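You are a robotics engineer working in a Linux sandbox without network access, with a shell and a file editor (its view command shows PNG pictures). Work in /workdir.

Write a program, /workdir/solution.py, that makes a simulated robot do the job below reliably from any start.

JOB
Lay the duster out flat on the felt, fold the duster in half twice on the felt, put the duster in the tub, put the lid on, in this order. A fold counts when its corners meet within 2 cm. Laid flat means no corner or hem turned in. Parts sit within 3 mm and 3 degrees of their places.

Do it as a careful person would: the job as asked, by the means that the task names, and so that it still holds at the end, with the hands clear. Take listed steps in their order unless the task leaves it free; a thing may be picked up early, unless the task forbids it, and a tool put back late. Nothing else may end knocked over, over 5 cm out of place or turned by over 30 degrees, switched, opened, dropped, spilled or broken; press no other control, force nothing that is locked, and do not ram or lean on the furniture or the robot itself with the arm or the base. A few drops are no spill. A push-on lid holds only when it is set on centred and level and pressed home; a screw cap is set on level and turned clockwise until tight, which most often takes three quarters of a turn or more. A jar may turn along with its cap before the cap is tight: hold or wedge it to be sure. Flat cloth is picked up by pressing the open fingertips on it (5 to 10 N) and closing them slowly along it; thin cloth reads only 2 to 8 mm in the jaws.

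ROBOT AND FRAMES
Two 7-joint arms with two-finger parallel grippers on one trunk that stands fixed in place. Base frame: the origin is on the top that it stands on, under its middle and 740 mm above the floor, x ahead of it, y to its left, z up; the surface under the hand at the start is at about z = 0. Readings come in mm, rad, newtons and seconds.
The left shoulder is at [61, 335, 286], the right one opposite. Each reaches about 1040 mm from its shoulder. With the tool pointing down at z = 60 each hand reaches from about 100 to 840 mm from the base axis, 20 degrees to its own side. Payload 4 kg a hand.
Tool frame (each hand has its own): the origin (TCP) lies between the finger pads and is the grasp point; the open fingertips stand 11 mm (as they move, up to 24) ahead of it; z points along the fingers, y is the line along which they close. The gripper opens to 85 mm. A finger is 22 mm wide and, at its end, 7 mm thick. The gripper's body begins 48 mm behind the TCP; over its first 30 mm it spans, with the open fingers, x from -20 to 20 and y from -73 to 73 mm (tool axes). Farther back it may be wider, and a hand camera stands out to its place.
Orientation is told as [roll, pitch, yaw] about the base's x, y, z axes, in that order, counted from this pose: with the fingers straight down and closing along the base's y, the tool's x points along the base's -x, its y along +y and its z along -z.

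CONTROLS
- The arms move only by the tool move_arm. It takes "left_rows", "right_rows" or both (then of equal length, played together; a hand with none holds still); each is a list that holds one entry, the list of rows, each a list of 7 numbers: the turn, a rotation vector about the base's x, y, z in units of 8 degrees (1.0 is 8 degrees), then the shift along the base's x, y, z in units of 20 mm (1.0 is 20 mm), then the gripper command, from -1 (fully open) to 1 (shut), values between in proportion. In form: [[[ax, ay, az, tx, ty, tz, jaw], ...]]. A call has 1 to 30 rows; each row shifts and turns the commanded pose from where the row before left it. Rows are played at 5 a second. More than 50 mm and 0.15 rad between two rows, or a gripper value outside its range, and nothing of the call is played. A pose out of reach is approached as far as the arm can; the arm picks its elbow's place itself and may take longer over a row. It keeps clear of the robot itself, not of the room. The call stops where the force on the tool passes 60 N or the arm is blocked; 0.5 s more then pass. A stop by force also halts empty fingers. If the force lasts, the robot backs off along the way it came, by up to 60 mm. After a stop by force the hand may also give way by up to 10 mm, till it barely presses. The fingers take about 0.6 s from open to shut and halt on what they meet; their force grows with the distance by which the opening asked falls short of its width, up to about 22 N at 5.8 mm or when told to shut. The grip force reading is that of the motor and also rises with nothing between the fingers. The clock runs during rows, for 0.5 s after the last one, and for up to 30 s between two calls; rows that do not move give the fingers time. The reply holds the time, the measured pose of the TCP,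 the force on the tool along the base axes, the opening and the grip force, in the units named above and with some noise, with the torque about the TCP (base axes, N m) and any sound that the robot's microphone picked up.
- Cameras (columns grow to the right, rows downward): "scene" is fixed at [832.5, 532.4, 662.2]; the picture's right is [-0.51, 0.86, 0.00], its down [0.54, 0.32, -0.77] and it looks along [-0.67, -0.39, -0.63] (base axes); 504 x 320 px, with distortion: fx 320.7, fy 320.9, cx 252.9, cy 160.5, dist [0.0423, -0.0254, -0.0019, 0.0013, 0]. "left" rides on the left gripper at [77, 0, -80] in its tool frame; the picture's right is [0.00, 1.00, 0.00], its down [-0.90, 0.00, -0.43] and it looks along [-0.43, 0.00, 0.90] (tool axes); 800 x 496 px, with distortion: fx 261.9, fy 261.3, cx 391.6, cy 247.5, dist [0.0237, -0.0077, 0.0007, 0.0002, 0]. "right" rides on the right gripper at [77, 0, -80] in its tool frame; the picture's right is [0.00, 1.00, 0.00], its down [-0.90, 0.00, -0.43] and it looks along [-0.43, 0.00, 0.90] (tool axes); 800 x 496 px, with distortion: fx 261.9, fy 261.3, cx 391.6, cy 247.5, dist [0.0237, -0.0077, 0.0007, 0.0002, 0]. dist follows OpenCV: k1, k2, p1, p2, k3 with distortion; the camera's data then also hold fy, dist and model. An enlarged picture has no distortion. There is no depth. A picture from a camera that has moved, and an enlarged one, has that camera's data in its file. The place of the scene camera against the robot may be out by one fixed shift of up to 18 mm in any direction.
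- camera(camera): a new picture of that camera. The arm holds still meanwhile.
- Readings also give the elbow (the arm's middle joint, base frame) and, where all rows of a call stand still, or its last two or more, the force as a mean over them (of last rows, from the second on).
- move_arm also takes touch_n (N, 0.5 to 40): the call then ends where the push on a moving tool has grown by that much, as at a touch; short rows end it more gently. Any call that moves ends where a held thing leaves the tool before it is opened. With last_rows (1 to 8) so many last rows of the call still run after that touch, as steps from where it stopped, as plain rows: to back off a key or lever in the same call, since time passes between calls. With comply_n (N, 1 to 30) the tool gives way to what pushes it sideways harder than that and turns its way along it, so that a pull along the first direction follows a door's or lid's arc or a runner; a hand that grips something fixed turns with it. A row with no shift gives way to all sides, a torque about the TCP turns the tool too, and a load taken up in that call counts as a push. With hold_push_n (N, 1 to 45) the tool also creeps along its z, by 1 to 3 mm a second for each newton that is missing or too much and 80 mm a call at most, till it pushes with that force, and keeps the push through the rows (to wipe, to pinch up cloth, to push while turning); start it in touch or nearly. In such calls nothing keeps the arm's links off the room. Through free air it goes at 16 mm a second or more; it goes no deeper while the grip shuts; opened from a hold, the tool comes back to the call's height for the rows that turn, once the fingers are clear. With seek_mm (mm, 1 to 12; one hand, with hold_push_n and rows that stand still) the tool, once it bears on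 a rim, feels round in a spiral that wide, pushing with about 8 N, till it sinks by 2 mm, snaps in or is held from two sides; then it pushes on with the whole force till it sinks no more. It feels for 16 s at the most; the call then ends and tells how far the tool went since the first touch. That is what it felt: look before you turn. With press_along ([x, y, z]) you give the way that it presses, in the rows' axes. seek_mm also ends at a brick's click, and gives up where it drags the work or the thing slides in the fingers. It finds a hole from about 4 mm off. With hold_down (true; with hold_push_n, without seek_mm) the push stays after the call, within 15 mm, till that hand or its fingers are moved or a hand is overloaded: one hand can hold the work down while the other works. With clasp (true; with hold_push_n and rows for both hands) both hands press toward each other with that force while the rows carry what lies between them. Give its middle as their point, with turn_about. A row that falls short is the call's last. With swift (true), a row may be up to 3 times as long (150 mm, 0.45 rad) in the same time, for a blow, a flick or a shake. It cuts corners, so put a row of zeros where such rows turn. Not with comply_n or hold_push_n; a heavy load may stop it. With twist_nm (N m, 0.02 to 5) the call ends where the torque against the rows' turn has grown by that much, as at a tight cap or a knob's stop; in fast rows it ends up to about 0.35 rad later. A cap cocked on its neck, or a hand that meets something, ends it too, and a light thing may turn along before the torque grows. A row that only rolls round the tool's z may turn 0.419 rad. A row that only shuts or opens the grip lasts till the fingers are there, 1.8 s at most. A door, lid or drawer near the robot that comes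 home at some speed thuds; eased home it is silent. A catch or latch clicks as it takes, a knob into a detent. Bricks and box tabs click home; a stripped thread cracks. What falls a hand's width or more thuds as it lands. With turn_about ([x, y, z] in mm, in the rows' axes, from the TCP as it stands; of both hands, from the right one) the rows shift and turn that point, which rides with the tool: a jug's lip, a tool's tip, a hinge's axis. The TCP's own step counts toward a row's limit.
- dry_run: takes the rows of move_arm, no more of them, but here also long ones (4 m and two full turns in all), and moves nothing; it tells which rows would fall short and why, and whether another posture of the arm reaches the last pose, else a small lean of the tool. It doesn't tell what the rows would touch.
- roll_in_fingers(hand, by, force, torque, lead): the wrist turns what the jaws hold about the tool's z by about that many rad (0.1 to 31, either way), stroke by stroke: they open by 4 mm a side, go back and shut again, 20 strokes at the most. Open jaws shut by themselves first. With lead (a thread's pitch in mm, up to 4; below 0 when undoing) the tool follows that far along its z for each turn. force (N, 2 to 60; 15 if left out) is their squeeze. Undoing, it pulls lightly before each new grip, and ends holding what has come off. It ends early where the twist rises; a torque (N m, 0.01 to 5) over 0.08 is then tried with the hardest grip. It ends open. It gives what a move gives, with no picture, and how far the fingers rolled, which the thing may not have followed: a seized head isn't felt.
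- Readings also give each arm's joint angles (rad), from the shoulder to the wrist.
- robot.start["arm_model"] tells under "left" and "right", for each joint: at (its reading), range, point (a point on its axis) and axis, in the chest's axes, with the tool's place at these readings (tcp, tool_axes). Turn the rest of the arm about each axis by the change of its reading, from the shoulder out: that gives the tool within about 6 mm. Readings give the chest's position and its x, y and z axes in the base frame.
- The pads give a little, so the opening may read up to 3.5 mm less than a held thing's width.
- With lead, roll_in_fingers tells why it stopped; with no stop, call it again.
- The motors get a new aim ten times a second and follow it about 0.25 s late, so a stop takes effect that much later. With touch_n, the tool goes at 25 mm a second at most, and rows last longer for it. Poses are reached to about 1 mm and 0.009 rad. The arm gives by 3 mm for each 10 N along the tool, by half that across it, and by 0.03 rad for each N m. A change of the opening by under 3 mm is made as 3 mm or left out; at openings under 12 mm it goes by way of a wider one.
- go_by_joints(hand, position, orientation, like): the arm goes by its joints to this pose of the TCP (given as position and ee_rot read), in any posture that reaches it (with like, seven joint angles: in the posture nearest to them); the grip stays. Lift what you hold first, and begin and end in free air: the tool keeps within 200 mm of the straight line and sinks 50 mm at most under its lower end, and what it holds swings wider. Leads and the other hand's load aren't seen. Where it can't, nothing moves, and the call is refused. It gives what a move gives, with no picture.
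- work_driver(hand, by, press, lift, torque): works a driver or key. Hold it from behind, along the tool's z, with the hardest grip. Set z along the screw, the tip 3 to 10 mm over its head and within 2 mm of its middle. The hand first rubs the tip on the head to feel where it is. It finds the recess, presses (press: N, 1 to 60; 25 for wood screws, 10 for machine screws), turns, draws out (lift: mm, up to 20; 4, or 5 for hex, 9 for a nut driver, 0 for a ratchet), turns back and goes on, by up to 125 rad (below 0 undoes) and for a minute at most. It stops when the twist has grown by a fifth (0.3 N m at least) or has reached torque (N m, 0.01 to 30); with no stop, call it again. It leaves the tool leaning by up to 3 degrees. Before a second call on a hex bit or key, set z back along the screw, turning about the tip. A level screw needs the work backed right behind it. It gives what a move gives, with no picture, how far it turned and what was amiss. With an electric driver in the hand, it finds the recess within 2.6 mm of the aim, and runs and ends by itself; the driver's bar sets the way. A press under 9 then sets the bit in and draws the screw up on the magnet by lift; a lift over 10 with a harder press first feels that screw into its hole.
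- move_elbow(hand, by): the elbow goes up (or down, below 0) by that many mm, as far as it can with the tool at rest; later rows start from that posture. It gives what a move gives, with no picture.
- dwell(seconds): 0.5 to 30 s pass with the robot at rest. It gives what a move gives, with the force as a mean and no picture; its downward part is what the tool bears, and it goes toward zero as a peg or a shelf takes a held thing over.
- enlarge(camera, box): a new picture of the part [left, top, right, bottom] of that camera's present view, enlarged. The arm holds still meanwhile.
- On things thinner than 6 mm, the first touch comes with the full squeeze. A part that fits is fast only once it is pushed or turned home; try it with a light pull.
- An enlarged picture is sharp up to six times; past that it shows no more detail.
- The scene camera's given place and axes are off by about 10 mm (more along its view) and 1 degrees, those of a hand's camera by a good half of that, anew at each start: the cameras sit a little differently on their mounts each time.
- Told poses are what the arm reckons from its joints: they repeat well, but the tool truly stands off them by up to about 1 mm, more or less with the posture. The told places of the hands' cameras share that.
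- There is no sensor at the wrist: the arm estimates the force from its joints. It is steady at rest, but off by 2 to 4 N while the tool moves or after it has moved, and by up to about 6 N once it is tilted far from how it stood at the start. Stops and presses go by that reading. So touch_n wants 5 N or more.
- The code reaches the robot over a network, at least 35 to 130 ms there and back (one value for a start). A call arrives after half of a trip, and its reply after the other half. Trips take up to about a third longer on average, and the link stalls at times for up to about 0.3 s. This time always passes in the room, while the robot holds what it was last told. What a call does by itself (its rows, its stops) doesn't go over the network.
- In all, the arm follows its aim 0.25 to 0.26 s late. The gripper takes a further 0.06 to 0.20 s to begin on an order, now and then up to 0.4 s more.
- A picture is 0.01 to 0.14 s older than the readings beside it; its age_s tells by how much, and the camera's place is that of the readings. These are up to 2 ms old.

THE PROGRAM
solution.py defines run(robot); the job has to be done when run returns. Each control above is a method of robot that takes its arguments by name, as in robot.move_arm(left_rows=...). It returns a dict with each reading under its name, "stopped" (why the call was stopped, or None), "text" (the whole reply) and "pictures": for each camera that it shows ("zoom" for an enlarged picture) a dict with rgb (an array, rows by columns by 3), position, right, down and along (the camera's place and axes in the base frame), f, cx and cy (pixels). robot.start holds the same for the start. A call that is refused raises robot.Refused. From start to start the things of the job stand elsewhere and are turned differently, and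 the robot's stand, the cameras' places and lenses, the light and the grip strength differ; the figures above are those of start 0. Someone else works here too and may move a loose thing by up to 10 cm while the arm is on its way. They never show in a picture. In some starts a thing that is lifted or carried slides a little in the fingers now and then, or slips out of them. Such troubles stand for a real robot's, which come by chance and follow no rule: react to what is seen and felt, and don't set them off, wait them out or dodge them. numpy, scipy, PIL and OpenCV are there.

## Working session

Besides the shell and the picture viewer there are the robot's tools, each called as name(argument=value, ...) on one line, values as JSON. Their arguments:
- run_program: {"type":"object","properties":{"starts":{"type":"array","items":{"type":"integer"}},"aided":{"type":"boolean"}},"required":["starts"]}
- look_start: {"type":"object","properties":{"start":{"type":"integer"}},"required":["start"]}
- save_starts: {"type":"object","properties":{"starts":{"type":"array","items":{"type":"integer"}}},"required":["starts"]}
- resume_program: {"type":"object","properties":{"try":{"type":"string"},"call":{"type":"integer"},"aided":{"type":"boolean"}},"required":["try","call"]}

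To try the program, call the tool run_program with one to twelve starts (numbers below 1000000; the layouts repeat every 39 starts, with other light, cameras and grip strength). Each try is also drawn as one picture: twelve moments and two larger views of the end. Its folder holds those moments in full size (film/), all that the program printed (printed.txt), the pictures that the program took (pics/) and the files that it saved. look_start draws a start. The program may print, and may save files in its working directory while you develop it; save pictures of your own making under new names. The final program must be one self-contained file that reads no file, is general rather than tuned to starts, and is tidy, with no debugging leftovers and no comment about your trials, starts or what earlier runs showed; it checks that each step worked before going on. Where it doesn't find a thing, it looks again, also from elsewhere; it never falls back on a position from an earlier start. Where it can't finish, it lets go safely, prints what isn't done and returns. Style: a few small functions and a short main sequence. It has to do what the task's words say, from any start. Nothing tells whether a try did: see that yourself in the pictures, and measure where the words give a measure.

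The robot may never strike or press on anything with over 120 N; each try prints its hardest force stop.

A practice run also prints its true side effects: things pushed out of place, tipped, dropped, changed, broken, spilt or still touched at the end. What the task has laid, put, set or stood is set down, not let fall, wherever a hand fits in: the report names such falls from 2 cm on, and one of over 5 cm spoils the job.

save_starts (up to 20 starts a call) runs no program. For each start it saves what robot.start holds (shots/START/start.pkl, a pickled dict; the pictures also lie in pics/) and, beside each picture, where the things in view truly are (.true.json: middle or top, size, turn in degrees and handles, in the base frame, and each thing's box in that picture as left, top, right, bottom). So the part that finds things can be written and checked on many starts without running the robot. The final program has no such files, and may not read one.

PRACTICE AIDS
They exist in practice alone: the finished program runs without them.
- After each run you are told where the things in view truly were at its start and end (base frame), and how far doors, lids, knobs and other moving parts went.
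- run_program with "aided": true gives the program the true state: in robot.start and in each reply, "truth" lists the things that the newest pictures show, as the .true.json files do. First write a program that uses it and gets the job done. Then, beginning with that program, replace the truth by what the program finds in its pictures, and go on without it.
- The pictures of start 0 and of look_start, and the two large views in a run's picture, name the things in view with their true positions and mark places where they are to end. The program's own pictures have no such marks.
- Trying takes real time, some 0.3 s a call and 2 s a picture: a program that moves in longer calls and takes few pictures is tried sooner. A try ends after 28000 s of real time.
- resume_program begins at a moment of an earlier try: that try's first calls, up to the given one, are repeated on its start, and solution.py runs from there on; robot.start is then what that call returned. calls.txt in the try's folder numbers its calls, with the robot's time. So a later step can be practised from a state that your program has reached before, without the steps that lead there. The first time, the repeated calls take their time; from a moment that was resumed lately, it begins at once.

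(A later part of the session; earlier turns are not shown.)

```bash
cd /workdir; ls; ls src dev; wc -l src/*
```

```text
dev
pics
runs
shots
solution.py
src
src_080
src_096
src_097
start0
view
dev:
__pycache__
both.py
build.sh
col.py
common.py
crn.py
crn2.py
e1.py
e10.py
e11.py
e12.py
e13.py
e14.py
e15.py
e16.py
e16f.py
e17.py
e17f.py
e18.py
e19.py
e2.py
e20.py
e20f.py
e3.py
e4.py
e5.py
e6.py
e7.py
e8.py
e9.py
enh.py
fa.py
fe.py
fv.py
h11.py
hc.py
held.py
hq.py
k.py
last.sh
lg.sh
lib.py
mast.py
mock.py
mont.py
multi.py
plan.py
r1.py
r2.py
r3.py
rec.py
rect.py
res.sh
resume.py
s1.py
sheet.py
t1.py
t2.py
t3.py
t3_.py
t4.py
t4_.py
t5_.py
tk.py
v.sh
x.py
x1.py
x2.py
x3.py
x4.py
x5.py
x6.py
x7.py
y1.py
y2.py
y3.py
y4.py
y5.py
z1.py

src:
a_head.py
b_vision.py
c_motion.py
d_bench.py
e_cloth.py
f_fold.py
f_tub.py
z_dev.py
   65 src/a_head.py
  202 src/b_vision.py
  201 src/c_motion.py
  228 src/d_bench.py
  400 src/e_cloth.py
  171 src/f_fold.py
  246 src/f_tub.py
  133 src/z_dev.py
 1646 total
```

```bash
cd /workdir; cat src/a_head.py src/b_vision.py
```

```text
"""Spread the duster on the felt, fold it twice, put it in the tub and put the lid on.

Places and directions on the table are complex numbers (x + iy, mm, base frame); angles are in rad.
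"""
from collections import namedtuple
from contextlib import suppress
from itertools import permutations, product

import cv2
import numpy as np
from scipy.ndimage import gaussian_filter1d, maximum_filter1d
from scipy.optimize import least_squares
from scipy.spatial.transform import Rotation

Square = namedtuple('Square', 'at axis side')
Kind = namedtuple('Kind', 'name side top edge_colour')  # edge_colour: RGB mix that rises on leaving it
Pose = namedtuple('Pose', 'at z yaw lean')  # of the shut fingertips; lean points the way they slant
Grip = namedtuple('Grip', 'at inward')  # middle between the open fingers; the line they close along
Corner = namedtuple('Corner', 'at inward angle blunt index')
Lay = namedtuple('Lay', 'length run behind spots')  # what hangs; how far it is drawn; hands to its middle; (cost, middle, way)s
Move = namedtuple('Move', 'grips ahead lay')  # ahead points from the cloth to the side that it is held by

FELT = Kind('felt', 420, 0, (1, 0, -1))
TUB = Kind('tub', 190, 50, (0, 0, -1))
FULL_TUB = TUB._replace(name='tub with the duster')
LID = Kind('lid', 192, 10, (2, -2, 0))
SEATED_LID = LID._replace(top=53)
DUSTER_SIDE = 297
FELT_TO_WALL = 540
PATIENCE = 2400  # seconds for the work on the duster
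QUARTERS = 1j ** np.arange(4)

HANDS = ('left', 'right')
OTHER = {'left': 'right', 'right': 'left'}
SHOULDER = {'left': 61 + 335j, 'right': 61 - 335j}
SHOULDER_Z, UPPER_ARM, FOREARM, WRIST_TO_TIP, TCP_TO_TIP, OPEN = 286, 421, 314, 333, 24, 85
MAST = -12 + 0j


class Hitch(Exception):
    """A step went wrong in a way that another try may mend."""


def unit(v):
    return v / abs(v)


def along(v, direction):
    return (v * np.conj(direction)).real


def xyz(at, z):
    return np.stack(np.broadcast_arrays(np.real(at), np.imag(at), z), -1).astype(float)


def grid(centre, half, step, axis=1):
    line = np.arange(-half, half + step / 2, step)
    return centre + axis * (line[None, :] + 1j * line[:, None])


def outside(square, points):
    """How far the points lie outside the square; below zero inside it."""
    local = (points - square.at) / square.axis
    return np.maximum(abs(local.real), abs(local.imag)) - square.side / 2


# ---------------------------------------------------------------- pictures

class View:
    """A picture with its camera's geometry; `mount` corrects the camera's told place and axes."""

    def __init__(self, picture, mount=np.zeros(6)):
        self.picture, self.mount = picture, mount
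        self.rgb = np.asarray(picture['rgb'], np.float32)
        self.red, self.blue, self.light = tones(self.rgb)
        self.wood = (abs(self.red) < 0.08) & (abs(self.blue) < 0.1) & (self.light > -0.35)
        self.warm = (self.red > -0.13) & (self.red < 0.15) & (self.light > -1.6)

    def frame(self, mount):
        told = np.array([self.picture[k] for k in ('right', 'down', 'along')], float)
        axes = Rotation.from_rotvec(mount[3:] / 1000).as_matrix() @ told
        return np.array(self.picture['position']) + mount[:3] @ told, axes

    def rays(self, points, z):
        place, axes = self.frame(self.mount)
        return (xyz(points, z) - place) @ axes.T

    def landing(self, rays, z, mount):
        place, axes = self.frame(mount)
        ways = rays @ axes
        hits = place + ways * ((z - place[2]) / ways[:, 2])[:, None]
        return hits[:, 0] + 1j * hits[:, 1]

    def read(self, image, points, z):
        """The image's values at these points of the level plane z; zero where they are not in view."""
        lens, rays = self.picture, self.rays(points, z)
        x, y = (rays[..., i] / np.maximum(rays[..., 2], 1) for i in (0, 1))
        k1, k2, p1, p2 = lens.get('dist', np.zeros(5))[:4]
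        r2 = x * x + y * y
        radial = 1 + k1 * r2 + k2 * r2 * r2
        u = lens['cx'] + lens['f'] * (x * radial + 2 * p1 * x * y + p2 * (r2 + 2 * x * x))
        v = lens['cy'] + lens.get('fy', lens['f']) * (y * radial + 2 * p2 * x * y + p1 * (r2 + 2 * y * y))
        u[r2 > 3.5] = -9
        return cv2.remap(np.float32(image), np.float32(u), np.float32(v), cv2.INTER_LINEAR)

    def shows(self, kind):
        """Which pixels have that thing's colour."""
        if kind.name == 'lid':
            return self.red < -0.35
        grey = (abs(self.red + 0.19) < 0.08) & (abs(self.blue - 0.36) < 0.14)
        if kind is FELT:
            return grey & (abs(self.light + 0.5) < 0.4)
        return grey & (self.light > 0) | (kind is FULL_TUB) & self.warm & (self.blue < -0.16)


def tones(rgb):
    """Log redness, blueness and lightness of each pixel, counted from those of the wooden top."""
    log = np.log(cv2.GaussianBlur(rgb, (0, 0), 0.7) + 4)
    tone = np.dstack([log[..., 0] - log[..., 1], log[..., 2] - log[..., 1], log[..., 1]])
    sample, wood = tone[::4, ::4].reshape(-1, 3), np.array([0.19, -0.37, 5.1])
    for spread in (0.15, 0.1, 0.07):
        like = sample[(abs(sample - wood) < [spread, spread, 0.4]).all(1)]
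        if len(like) > 100:
            wood = np.median(like, 0)
    return np.moveaxis(tone - wood.astype(np.float32), -1, 0)


def search(views, kind, around, radius):
    """The square of that kind that fits the views best, to some mm, or None."""
    step = 6
    points = grid(around, radius + kind.side * 0.7, step)
    votes = sum(view.read(view.shows(kind) - (1.0 * view.wood if kind is FELT else 0.5 * ~view.shows(kind)), points, kind.top)
                for view in views)
    size, box = len(points), round(kind.side / step) | 1
    middle, found = (size - 1) / 2, []
    for degrees in range(0, 90, 2):
        turned = cv2.warpAffine(votes, cv2.getRotationMatrix2D((middle, middle), degrees, 1), (size, size))
        inner, outer = (cv2.boxFilter(turned, -1, (n, n), normalize=False, borderType=cv2.BORDER_CONSTANT)
                        for n in (box, box + 8))
        _, score, _, (col, row) = cv2.minMaxLoc(2 * inner - outer)
        axis = np.exp(1j * np.radians(degrees))
        found.append((score, Square(around + axis * step * complex(col - middle, row - middle), axis, kind.side)))
    score, square = max(found, key=lambda entry: entry[0])
    return square if score > 0.3 * box * box else None


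def edge_rays(view, kind, square, span):
    """Camera rays to the colour edges near the square's sides, and the side that each belongs to."""
    offsets = np.arange(-span - 2, span + 2.1, 0.5)
    sides = np.repeat(QUARTERS, 40)
    feet = square.side * (0.5 + 1j * np.tile(np.linspace(-0.46, 0.46, 40), 4))
    points = square.at + square.axis * sides[:, None] * (feet[:, None] + offsets)
    profile = view.read(view.rgb @ np.float32(kind.edge_colour), points, kind.top)
    in_view = view.read(view.light > -1.2, points, kind.top)[:, :len(offsets) // 2 + 4].min(1) > 0.9
    slope = gaussian_filter1d(profile, 1.5, axis=1, order=1)
    rows, peak = np.arange(len(feet)), slope[:, 3:-3].argmax(1) + 3
    before, top, after = (slope[rows, peak + k] for k in (-1, 0, 1))
    shift = 0.5 * np.clip((before - after) / np.minimum(2 * (before - 2 * top + after), -1e-6), -1, 1)
    good = in_view & (top > 3)
    return view.rays(points[rows, peak] + square.axis * sides * shift, kind.top)[good], sides[good]


def refine(views, kind, square, calibrate=False):
    """Fits the square to its edges: with its apparent size, or else with the camera's mount. None if unseen."""
    for span in (16, 7, 3):
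        edges = [edge_rays(view, kind, square, span) for view in views]

        def misses(x):
            mount = x[3:] if calibrate else views[0].mount
            side = kind.side if calibrate else x[3]
            gaps = [along(view.landing(rays, kind.top, mount) - complex(*x[:2]), sides * np.exp(1j * x[2])) - side / 2
                    for view, (rays, sides) in zip(views, edges)]
            softened = np.arcsinh(np.concatenate(gaps) * 9 / span) * span / 9
            return np.r_[softened, x[3:] / 8 if calibrate else (side - kind.side) / 20]

        start = [square.at.real, square.at.imag, np.angle(square.axis), *(views[0].mount if calibrate else [square.side])]
        fit = least_squares(misses, start, x_scale='jac')
        square = Square(complex(*fit.x[:2]), np.exp(1j * fit.x[2]), kind.side if calibrate else fit.x[3])
        for view in views if calibrate else ():
            view.mount = fit.x[3:]
    return square if (abs(fit.fun) < 0.6).sum() > 50 * len(views) else None


def locate(view, kind, around, radius):
    """The square of that kind near that place, as exactly as the view shows it, or None."""
    rough = search([view], kind, around, radius)
    return rough and (refine([view], kind, rough) or rough)


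def strayed(view, kind, square):
    """Whether the view shows much of that thing beside the place where it should be."""
    points = grid(square.at, kind.side / 2 + 100, 5, square.axis)
    seen = view.read(view.shows(kind), points, 0) * view.read(view.shows(kind), points, kind.top)
    return seen[outside(square, points) > 12].sum() * 5 ** 2 > 1000


def duster_ring(views, around, radius, step, felt, tub):
    """The duster's outline on the table as points 2 mm apart, anticlockwise, or None."""
    points = grid(around, radius, step)
    limit = np.where(outside(felt, points) < -3 * step, 0.03, -0.16)
    mask = np.zeros(points.shape, bool)
    for view in views:
        mask |= (view.read(view.blue, points, 2) < limit) & (view.read(view.warm, points, 2) > 0.5)
    if tub:
        mask &= outside(tub, points) > 0
    mask = cv2.morphologyEx(np.uint8(mask), cv2.MORPH_OPEN, np.ones((2, 2) if step > 3 else (3, 3)))
    contours = cv2.findContours(mask, cv2.RETR_EXTERNAL, cv2.CHAIN_APPROX_NONE)[0]
    contour = max(contours, key=cv2.contourArea, default=None)
    if contour is None or cv2.contourArea(contour) * step ** 2 < 3000:
        return None
    ring = gaussian_filter1d(points[contour[:, 0, 1], contour[:, 0, 0]], 1, mode='wrap')
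    ring = ring if area(ring) > 0 else ring[::-1]
    way = np.cumsum(abs(ring - np.roll(ring, 1)))
    return np.interp(np.arange(0, way[-1], 2), way, ring, period=way[-1])


def area(ring):
    return (np.conj(ring) * np.roll(ring, -1)).imag.sum() / 2


def corners_of(ring):
    """The outline's jutting corners in their order; blunt is how much of the tip is missing."""
    turn = np.angle((np.roll(ring, -12) - ring) / (ring - np.roll(ring, 12)))
    corners = []
    for index in np.flatnonzero((turn > 0.5) & (turn == maximum_filter1d(turn, 19, mode='wrap'))):
        near = np.roll(ring, -index)
        before, after = near[-13:-5].mean(), near[6:14].mean()
        back, forth = unit(near[-23:-15].mean() - before), unit(near[16:24].mean() - after)
        angle = np.angle(back / forth) % (2 * np.pi)
        if 0.2 < angle < 2.7:
            inward = unit(back + forth)
            tip = min(near[np.arange(-8, 9)], key=lambda point: along(point, inward))
            corners.append(Corner(tip, inward, angle, along(tip - crossing(before, back, after, forth), inward), index))
    return corners


def sides_of(ring, corners):
    """(corner, next corner, how far the outline between them strays from straight) all round."""
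    for a, b in zip(corners, corners[1:] + corners[:1]):
        if a is not b:
            points = np.roll(ring, -a.index)[:(b.index - a.index) % len(ring)]
            yield a, b, abs(along(points - a.at, 1j * unit(b.at - a.at))).max()


def quad_of(ring):
    """Where the lines along the four sides of a roughly oblong outline meet, anticlockwise, a longest side first."""
    box = cv2.boxPoints(cv2.minAreaRect(np.float32(np.c_[ring.real, ring.imag]))) @ [1, 1j]
    ends = sorted(np.argmin(abs(ring - corner)) for corner in box)
    lines = []
    for first, last in zip(ends, ends[1:] + [ends[0] + len(ring)]):
        stretch = np.take(ring, np.linspace(first, last + 1, 40).astype(int), mode='wrap')
        lines.append((stretch[5:20].mean(), stretch[20:35].mean() - stretch[5:20].mean()))
    quad = np.array([crossing(*lines[k - 1], *lines[k]) for k in range(4)])
    return np.roll(quad, -np.argmax(abs(np.roll(quad, -1) - quad)))


def crossing(point, way, other_point, other_way):
    return point + way * along(other_point - point, 1j * other_way) / (along(way, 1j * other_way) or 1e-9)


def still_there(view, ring, near, slack):
    """Whether the duster's outline near that place is still where the ring has it."""
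    outward = -1j * unit(np.roll(ring, -3) - np.roll(ring, 3))
    points = (ring + outward * np.array([[-slack], [slack]]))[:, abs(ring - near) < 170]
    inner, outer = view.read(view.blue < -0.16, points, 2) > 0.5
    clear = view.read(view.light > -1, points, 2).min(0) > 0.9
    return ((~inner | outer) & clear).sum() <= 0.3 * clear.sum() + 2
```

```bash
cd /workdir; cat src/c_motion.py
```

```text
# ---------------------------------------------------------------- arms

# Balls (x, y, height over the fingertips, radius) that cover a hand with its camera.
HAND_BALLS = np.array([(0, y * side, z, r) for y, z, r in ((20, 12, 10), (32, 50, 18), (44, 85, 20)) for side in (1, -1)]
                      + [(0, 0, z, 42) for z in (115, 165, 220, 275, 333)]
                      + [(-77, 0, 112, 24), (36, 0, 130, 22), (-60, 20, 195, 30), (-60, -20, 195, 30)], float)
MAST_BALLS = np.array([(-10, 0, 30, 46), (35, 0, 90, 26), (-20, 0, 90, 30), (-70, 0, 90, 26), (-110, 0, 90, 26)]
                      + [(-15 - 0.27 * z, 0, 100 + z, 20) for z in range(30, 700, 45)], float)
BASE_BALLS = np.array([(60, y, z, 48) for y in (330, -330) for z in range(30, 320, 55)], float)
JOINT_7_SENSE = {'left': -1, 'right': 1}
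ANY_LEAN = [0j] + [size * np.exp(1j * way) for size in np.arange(0.15, 0.95, 0.15) for way in np.arange(12) * np.pi / 6]
SIDE_LEAN = 0.12 * np.array([0, 1, -1, 2, -2, 3, -3, 4, -4, 5, -5])
OUT = 14  # the cost from which a pose or a plan is not tried


def tilt(lean):
    return Rotation.from_rotvec([lean.imag, -lean.real, 0])


def attitude(pose):
    return tilt(complex(pose.lean)) * Rotation.from_rotvec([0, 0, pose.yaw])


def backed_off(pose, distance):
    x, y, z = attitude(pose).apply([0, 0, distance])
    return pose._replace(at=pose.at + complex(x, y), z=pose.z + z)


def raised(poses, by):
    return {hand: pose._replace(z=pose.z + by) for hand, pose in poses.items()}


def between(a, b, share):
    return Pose(*(p + (q - p) * share for p, q in zip(a, b)))


def distance(a, b):
    return np.hypot(abs(b.at - a.at), b.z - a.z)


def bearing(hand, at):
    return np.angle(at - SHOULDER[hand])


def wound(hand, at, yaw):
    """The same yaw, wound so that it lies in the last joint's range."""
    return bearing(hand, at) - (bearing(hand, at) - yaw) % (2 * np.pi)


def arm_balls(hand, pose):
    """Balls that cover the hand and the arm with its elbow up, and how far the posture nears the arm's limits."""
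    turn = attitude(pose).as_matrix()
    tip, shoulder = xyz(pose.at, pose.z), xyz(SHOULDER[hand], SHOULDER_Z)
    wrist = tip + turn[:, 2] * WRIST_TO_TIP
    out, span = complex(*(wrist - shoulder)[:2]), np.linalg.norm(wrist - shoulder)
    rise = np.arctan2(wrist[2] - SHOULDER_Z, abs(out)) + np.arccos(
        np.clip((span ** 2 + UPPER_ARM ** 2 - FOREARM ** 2) / (2 * span * UPPER_ARM), -1, 1))
    elbow = shoulder + UPPER_ARM * xyz(unit(out) * np.cos(rise), np.sin(rise))
    bend = np.arccos((elbow - wrist) @ turn[:, 2] / np.linalg.norm(elbow - wrist))
    excess = [(span - 700) / 10, (320 - span) / 15, (bend - 1.85) / 0.06, (-UPPER_ARM * np.cos(rise) - 40) / 25,
              (abs(pose.yaw - np.angle(out) + np.pi) - 2.2) / 0.2, (abs(np.angle(out)) - 2.4) / 0.2]
    links = np.vstack([np.linspace(wrist, elbow, 6)[1:], np.linspace(elbow, shoulder, 7)[1:-1]])
    hand_part = np.c_[tip + HAND_BALLS[:, :3] @ turn.T, HAND_BALLS[:, 3]]
    return np.vstack([hand_part, np.c_[links, np.full(len(links), 46)]]), excess


def gap(a, b):
    return (np.linalg.norm(a[:, None, :3] - b[None, :, :3], axis=2) - a[:, None, 3] - b[None, :, 3]).min()


def crowding(poses):
    """The cost of the two arms being near each other or crossed."""
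    if len(poses) < 2:
        return 0
    balls = [arm_balls(hand, pose)[0] for hand, pose in poses.items()]
    for arm in balls:
        arm[len(HAND_BALLS):, 3] += 20
    ways = {hand: pose.at - SHOULDER[hand] for hand, pose in poses.items()}
    crossed = all(along(SHOULDER[OTHER[hand]] - SHOULDER[hand], 1j * way) * along(poses[OTHER[hand]].at - SHOULDER[hand], 1j * way) < 0
                  for hand, way in ways.items())
    return max(0, (25 - gap(*balls)) / 7) ** 2 + 8 * crossed


class Arms:
    """Moves the hands along paths: lists of {hand: Pose}."""

    def __init__(self, robot):
        self.robot, self.state = robot, robot.start
        self.jaws = {hand: OPEN for hand in HANDS}

    def pose(self, hand):
        turn = Rotation.from_euler('xyz', self.state[hand + '_ee_rot'])
        down = turn.apply([0, 0, -1])
        x, y, z = self.state[hand + '_position'] + TCP_TO_TIP * down
        lean = complex(*down[:2]) / np.sinc(np.arccos(np.clip(-down[2], -1, 1)) / np.pi)
        yaw = (tilt(lean).inv() * turn).as_rotvec()[2]
        near = bearing(hand, complex(x, y)) - np.pi + JOINT_7_SENSE[hand] * self.state[hand + '_joint angles'][6]
        return Pose(complex(x, y), z, near + np.angle(np.exp(1j * (yaw - near))), lean)

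    def poses(self, hands=HANDS):
        return {hand: self.pose(hand) for hand in hands}

    def holds(self, hand):
        return self.jaws[hand] == 0 and self.state[hand + '_opening'] > 0.5

    def rows(self, path, step, turn):
        now, rows = self.poses({hand for stop in path for hand in stop}), {}
        for stop in path:
            goals = {**now, **stop}
            count = max(max(distance(a, b) / step, (abs(b.yaw - a.yaw) + abs(b.lean - a.lean)) / turn)
                        for a, b in zip(now.values(), goals.values()))
            for hand in now:
                poses = [between(now[hand], goals[hand], share) for share in np.linspace(0, 1, int(count) + 2)]
                places = np.array([xyz(*backed_off(pose, TCP_TO_TIP)[:2]) for pose in poses])
                turns = [(attitude(b) * attitude(a).inv()).as_rotvec(degrees=True) for a, b in zip(poses, poses[1:])]
                rows.setdefault(hand, []).extend(
                    np.r_[t / 8, shift / 20, 1 - 2 * self.jaws[hand] / OPEN].tolist() for t, shift in zip(turns, np.diff(places, axis=0)))
            now = goals
        return rows

    def can_follow(self, path):
        for coarse in (1, 2, 4, 8):
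            rows = self.rows(path, 120 * coarse, 0.5 * coarse)
            if max(map(len, rows.values())) <= 30:
                break
        try:
            reply = self.robot.dry_run(**{hand + '_rows': [some] for hand, some in rows.items()})
        except self.robot.Refused:
            return False
        return not any('fall short' in key for key in reply)

    def play(self, rows, **options):
        """Plays the rows; tells why they were stopped, if they were."""
        for first in range(0, max(map(len, rows.values())), 30):
            self.state = self.robot.move_arm(**{hand + '_rows': [some[first:first + 30]] for hand, some in rows.items()}, **options)
            if self.state['stopped']:
                return self.state['stopped']

    def follow(self, path, step=40):
        """Follows the path to its end; cloth that only settles in the fingers does not end it."""
        holders = [hand for hand in HANDS if self.holds(hand)]
        stopped = self.play(self.rows(path, step, 0.14))
        if not all(map(self.holds, holders)):
            raise Hitch('the duster slipped out of the fingers')
        if stopped and holders and 'left the tool' in stopped:
            hand = holders[0]
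            now, stops = self.pose(hand), [stop[hand] for stop in path if hand in stop]
            detours = [distance(a, now) + distance(now, b) - distance(a, b) for a, b in zip(stops, stops[1:])] + [10]
            return self.follow(path[(np.argmin(detours) + 1) % len(detours):], step)
        for hand, goal in path[-1].items():
            pose = self.pose(hand)
            if stopped or abs(pose.at - goal.at) > 8 or abs(pose.z - goal.z) > 15 or abs(pose.yaw - goal.yaw) > 0.1:
                raise Hitch(f'the {hand} hand did not get there: {stopped}')

    def feel(self, path, step, force):
        """Follows the path until a hand feels this force; tells whether it did."""
        return bool(self.play(self.rows(path, step, 0.14), touch_n=force))

    def set_jaws(self, hands, opening):
        self.jaws.update({hand: opening for hand in hands})
        self.play({hand: [[0] * 6 + [1 - 2 * opening / OPEN]] * 2 for hand in hands})

    def rub(self, shifts, opening, force, settle):
        """Slowly sets the jaws while each hand shifts as given; with a force, the fingertips press down meanwhile."""
        change = max(abs(self.jaws[hand] - opening) for hand in shifts)
        rows, count = {}, int(change // 4.5) + 1 if change else 8
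        for hand, shift in shifts.items():
            widths = np.r_[[self.jaws[hand]] * settle, np.linspace(self.jaws[hand], opening, count + 1)[1:], [opening] * 2]
            steps = np.r_[[0] * settle, [shift / count] * count, 0, 0] + 0.12 * (-1) ** np.arange(len(widths))
            rows[hand] = [[0, 0, 0, s.real / 20, s.imag / 20, 0, 1 - 2 * w / OPEN] for s, w in zip(steps + 0j, widths)]
            self.jaws[hand] = opening
        self.play(rows, **{'hold_push_n': force} if force else {})

    def right_elbows(self, hands):
        for hand in hands:
            wrist = backed_off(self.pose(hand), WRIST_TO_TIP).at
            elbow = complex(*self.state[hand + '_elbow'][:2])
            if abs(along(elbow - SHOULDER[hand], 1j * unit(wrist - SHOULDER[hand]))) > 90:
                try:
                    self.state = self.robot.move_elbow(hand=hand, by=150)
                except self.robot.Refused:
                    pass


def air_way(hand, start, goal, height, swing):
    """Up to the height, across and down. Across is straight, or a swing round the shoulder at this share of the reach."""
    a, b = (pose._replace(z=max(pose.z, height)) for pose in (start, goal))
    way = [between(a, b, share) for share in np.linspace(0, 1, 4)]
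    if swing:
        arc = np.exp(np.linspace(np.log(a.at - SHOULDER[hand]), np.log(b.at - SHOULDER[hand]), 4)) * [1, swing, swing, 1]
        way = [pose._replace(at=SHOULDER[hand] + at) for pose, at in zip(way, arc)]
    return way + [goal]


def air_paths(now, goals):
    """Paths through the air, the plainest first: the hands together, then one after the other."""
    for orders in ([None], list(permutations(goals)) * (len(goals) > 1)):
        for swings, height, order in product(product((0, 1, 0.65), repeat=len(goals)), (130, 300), orders):
            legs = {hand: air_way(hand, now[hand], goals[hand], height, swing) for hand, swing in zip(goals, swings)}
            yield [{hand: pose} for hand in order for pose in legs[hand]] if order else [dict(zip(legs, stop)) for stop in zip(*legs.values())]
```

```bash
cd /workdir; cat src/d_bench.py
```

```text
# ---------------------------------------------------------------- the workplace

class Bench:
    """What is known of the table and the things on it, and the hands that work there."""

    def __init__(self, robot):
        self.robot, self.arms = robot, Arms(robot)
        self.random = np.random.default_rng(0)
        self.mounts, self.creeps, self.last_held, self.hitches = {}, {}, [], 0
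        self.felt = self.tub = self.lid = self.wall = self.duster = self.middle = self.view = self.drape = self.hem = None

    def has_time(self):
        self.arms.state = self.robot.dwell(seconds=0.5)
        return self.arms.state['t'] < PATIENCE

    def strain(self, hand, pose):
        """The cost of a pose, from the arm's limits and from nearness to things; 0 is easy."""
        balls, excess = arm_balls(hand, pose)
        at, z, radius = balls[:, 0] + 1j * balls[:, 1], balls[:, 2], balls[:, 3]
        gaps = [gap(balls, MAST_BALLS) - 10, gap(balls[:len(HAND_BALLS)], BASE_BALLS) - 10, (z - radius)[4:].min(),
                FELT_TO_WALL - 50 - (along(at - self.felt.at, self.wall) + radius).max()]
        for thing, top in ((self.tub, TUB.top), (self.lid, LID.top)):
            if thing and outside(thing, pose.at) > -55:
                gaps.append((np.hypot(np.maximum(outside(thing, at), 0), np.maximum(z - top, 0)) - radius).min() - 14)
        return sum(max(0, e) ** 2 for e in excess + [(12 - g) / 5 for g in gaps])

    def stance(self, hand, pose, leans=ANY_LEAN, back=0):
        """(cost, pose) for the easiest of these leans, added to the pose's own and then backed off along the tool."""
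        best = np.inf, pose
        for lean in leans:
            if abs(lean) ** 2 * 6 >= best[0]:
                break
            leant = backed_off(pose._replace(lean=pose.lean + lean), back)
            best = min(best, (abs(lean) ** 2 * 6 + self.strain(hand, leant), leant), key=cost_of)
        return best

    def trouble(self, path):
        """The worst strain and crowding on the way along the path."""
        now, worst = self.arms.poses(), 0
        for stop in path:
            goal = {**now, **stop}
            for share in (0.34, 0.67, 1) if goal != now else ():
                poses = {hand: between(now[hand], goal[hand], share) for hand in HANDS}
                worst = max(worst, crowding(poses) + sum(self.strain(hand, poses[hand]) for hand in stop))
            now = goal
        return worst

    def travel(self, goals):
        """Takes the hands through the air to these poses, by a way that is clear of the room and the robot."""
        now, found = self.arms.poses(), []
        if max(self.strain(hand, goal) for hand, goal in goals.items()) > 2 * OUT:
            raise Hitch('there is no room for the arm')
        bound = max(crowding({**now, **ends}) + sum(self.strain(hand, ends[hand]) for hand in goals) for ends in (now, goals))
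        for path in air_paths(now, goals):
            cost = self.trouble(path) - bound
            if cost > 1:
                found.append((cost, path))
            elif self.arms.can_follow(path):
                break
        else:
            path = next((path for cost, path in sorted(found, key=cost_of)[:5] if cost < OUT and self.arms.can_follow(path)), None)
            if not path:
                raise Hitch('no clear way for the ' + ' and '.join(goals) + ' arm')
        self.arms.follow(path)
        self.arms.right_elbows(goals)

    def resting(self, hand, busy):
        """A pose for this hand that is out of the way of the other one's poses."""
        now, taken = self.arms.pose(hand), np.vstack([arm_balls(OTHER[hand], pose)[0] for pose in busy])

        def cost(pose):
            strain = max(self.strain(hand, stop) for stop in air_way(hand, now, pose, 130, 1)[1:])
            apart = gap(arm_balls(hand, pose)[0], taken)
            return strain + abs(pose.at - now.at) / 300 - min(abs(pose.at - busy[0].at), 450) / 60 - min(apart, 150) / 15
        places = SHOULDER[hand] + 380 * np.exp(1j * np.radians(np.arange(-105, 106, 15)))
        return min([Pose(at, 230, bearing(hand, at) - np.pi, 0j) for at in places] + [now] * int(now.z > 150), key=cost)

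    def go(self, goals, then=()):
        """Takes hands to their goals, and an idle hand out of the way of these and of the path that follows."""
        for idle in set(HANDS) - set(goals):
            rest = self.resting(idle, [stop[OTHER[idle]] for stop in (goals, *then)])
            if rest != self.arms.pose(idle):
                goals = {**goals, idle: rest}
        try:
            self.travel(goals)
        except Hitch:
            self.make_room(goals)
            self.travel(goals)

    def make_room(self, goals):
        """Takes the empty hands apart; one that finds no clear way makes a short step to where it is less cramped."""
        for hand in [hand for hand in HANDS * 2 if not self.arms.holds(hand)]:
            now, other = self.arms.pose(hand), OTHER[hand]
            try:
                self.travel({hand: self.resting(hand, [self.arms.pose(other), goals.get(other, self.arms.pose(other))])})
            except Hitch:
                steps = [now._replace(at=now.at + 80 * way, z=max(now.z, 100)) for way in np.exp(1j * np.pi / 4 * np.arange(8))]
                steps.sort(key=lambda step: self.trouble([{hand: step}]) + self.strain(hand, step) - abs(step.at - self.arms.pose(other).at) / 50)
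                for step in steps[:3]:
                    if self.arms.can_follow([{hand: step}]):
                        self.arms.follow([{hand: step}], 20)
                        break

    def outlooks(self, at, back, hands=HANDS, axis=None):
        """(cost, hand, pose) for looking down on a place, the best first."""
        found = []
        for hand, way in product(hands, (axis or self.felt.axis) * QUARTERS):
            yaw = wound(hand, at, np.angle(way))
            cost, pose = self.stance(hand, Pose(at + way * (300 - back) / 3.5, 0, yaw, 0j), back=back)
            x, y, _ = attitude(pose).apply([-77, 0, 104])
            cost += (abs(pose.at + complex(x, y) - at) / 80) ** 2 + abs(yaw - self.arms.pose(hand).yaw) / 4
            found.append((cost + abs(at - SHOULDER[hand]) / 500 + (hand not in self.mounts), hand, pose))
        return sorted(found, key=cost_of)

    def picture(self, camera, close=False):
        if close:
            picture = self.robot.enlarge(camera=camera, box=[140, 0, 660, 322])['pictures']['zoom']
        else:
            picture = self.robot.camera(camera=camera)['pictures'][camera]
        return View(picture, self.mounts.get(camera, np.zeros(6)))

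    def view_from(self, outlooks, close=True):
        """A picture from the first of these outlooks that a hand gets to."""
        for _, hand, pose in outlooks[:4]:
            self.arms.jaws[hand] = OPEN
            try:
                self.go({hand: pose})
            except Hitch:
                continue
            self.view = self.picture(hand, close)
            return self.view
        raise Hitch('no hand gets to look there')

    def all_views(self):
        return [self.picture(camera) for camera in ('scene',) + HANDS]

    def calibrate(self, hand):
        """Finds the felt exactly, and how the hand's camera sits on its mount, from views of the felt's edges."""
        views, outlooks = [], self.outlooks(self.felt.at, 380, [hand])
        ordered = sorted(outlooks[:3], key=lambda outlook: outlook[2].yaw)
        if abs(ordered[0][2].yaw - self.arms.pose(hand).yaw) > abs(ordered[-1][2].yaw - self.arms.pose(hand).yaw):
            ordered.reverse()
        for outlook in ordered:
            try:
                views.append(self.view_from([outlook], close=False))
            except Hitch:
                continue
        felt = len(views) > 1 and search(views, FELT, self.felt.at, 120)
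        felt = felt and refine(views, FELT, felt, calibrate=True)
        if not felt:
            raise Hitch('the felt is not seen from above')
        self.felt, self.mounts[hand] = felt, views[0].mount
        return views

    def look_down(self, at, back, axis=None):
        """A close view of the place from above, by a calibrated camera."""
        hand = self.outlooks(at, back, axis=axis)[0][1]
        if hand not in self.mounts:
            self.calibrate(hand)
        return self.view_from(self.outlooks(at, back, [hand], axis))

    def measure(self, kind, guess):
        """The tub's or the lid's exact place, looked for near the guess and then all over the table."""
        for _ in range(4):
            if guess:
                view = self.look_down(guess.at, 235 + kind.top, guess.axis)
                seen = search([view], kind, guess.at, 130)
                exact = seen and abs(seen.at - guess.at) < 30 and refine([view], kind, seen)
                if exact and abs(exact.side - kind.side) < 9:
                    return exact
            guess = guess and seen or search(self.all_views(), kind, self.felt.at, 550)
        raise Hitch(f'the {kind.name} is not to be seen')

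    def keep_track(self, view):
        """Measures the tub or the lid anew if the view shows it away from its place."""
        for name, kind in (('tub', TUB), ('lid', LID)):
            if strayed(view, kind, getattr(self, name)):
                with suppress(Hitch):
                    setattr(self, name, self.measure(kind, getattr(self, name)))
                    plan_lays(self)

    def outline(self):
        """The duster's outline from above; it is looked for where it was last and then all over the table."""
        for _ in range(5):
            ring = duster_ring([self.look_down(self.duster, 300)], self.duster, 330, 1.2, self.felt, self.tub)
            if ring is not None and abs(ring.mean() - self.duster) < 70:
                self.duster = ring.mean()
                self.keep_track(self.view)
                return ring
            if ring is None:
                ring = duster_ring(self.all_views(), self.felt.at, 650, 4, self.felt, self.tub)
            self.duster = self.felt.at + 300 * self.random.normal(size=2) @ [1, 1j] if ring is None else ring.mean()
        raise Hitch('the duster is not to be seen')


def cost_of(entry):
    return entry[0]


def survey(bench):
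    """Looks for the things, and where one is missed, again with the cameras higher up and turned."""
    for turn in (0.6, -0.6, 1.2, 0):
        try:
            return find_things(bench)
        except Hitch:
            bench.arms.play(bench.arms.rows([{hand: pose._replace(z=330, yaw=bearing(hand, pose.at) - np.pi + turn)
                                              for hand, pose in bench.arms.poses().items()}], 40, 0.14))
    find_things(bench)


def find_things(bench):
    """Finds the felt, the wall, the tub, the lid and the duster."""
    views = bench.all_views()
    felt = bench.felt = search(views, FELT, 300, 700)
    if not felt:
        raise Hitch('the felt is not to be seen')
    tub, lid = search(views, TUB, felt.at, 450), search(views, LID, felt.at, 550)
    # The felt lies at the table's front edge, so nothing stands beyond that side; the wall is opposite.
    standing = np.array([MAST, *SHOULDER.values()] + [thing.at for thing in (tub, lid) if thing]) - felt.at
    bench.wall = -min(felt.axis * QUARTERS, key=lambda way: along(standing, way).max())
    views += bench.calibrate(bench.outlooks((tub or felt).at, 285)[0][1])
    bench.tub = bench.measure(TUB, tub)
    bench.lid = bench.measure(LID, search(views, LID, felt.at, 550))
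    ring = duster_ring(views, felt.at, 650, 4, bench.felt, bench.tub)
    bench.duster = felt.at if ring is None else ring.mean()
    plan_lays(bench)
```

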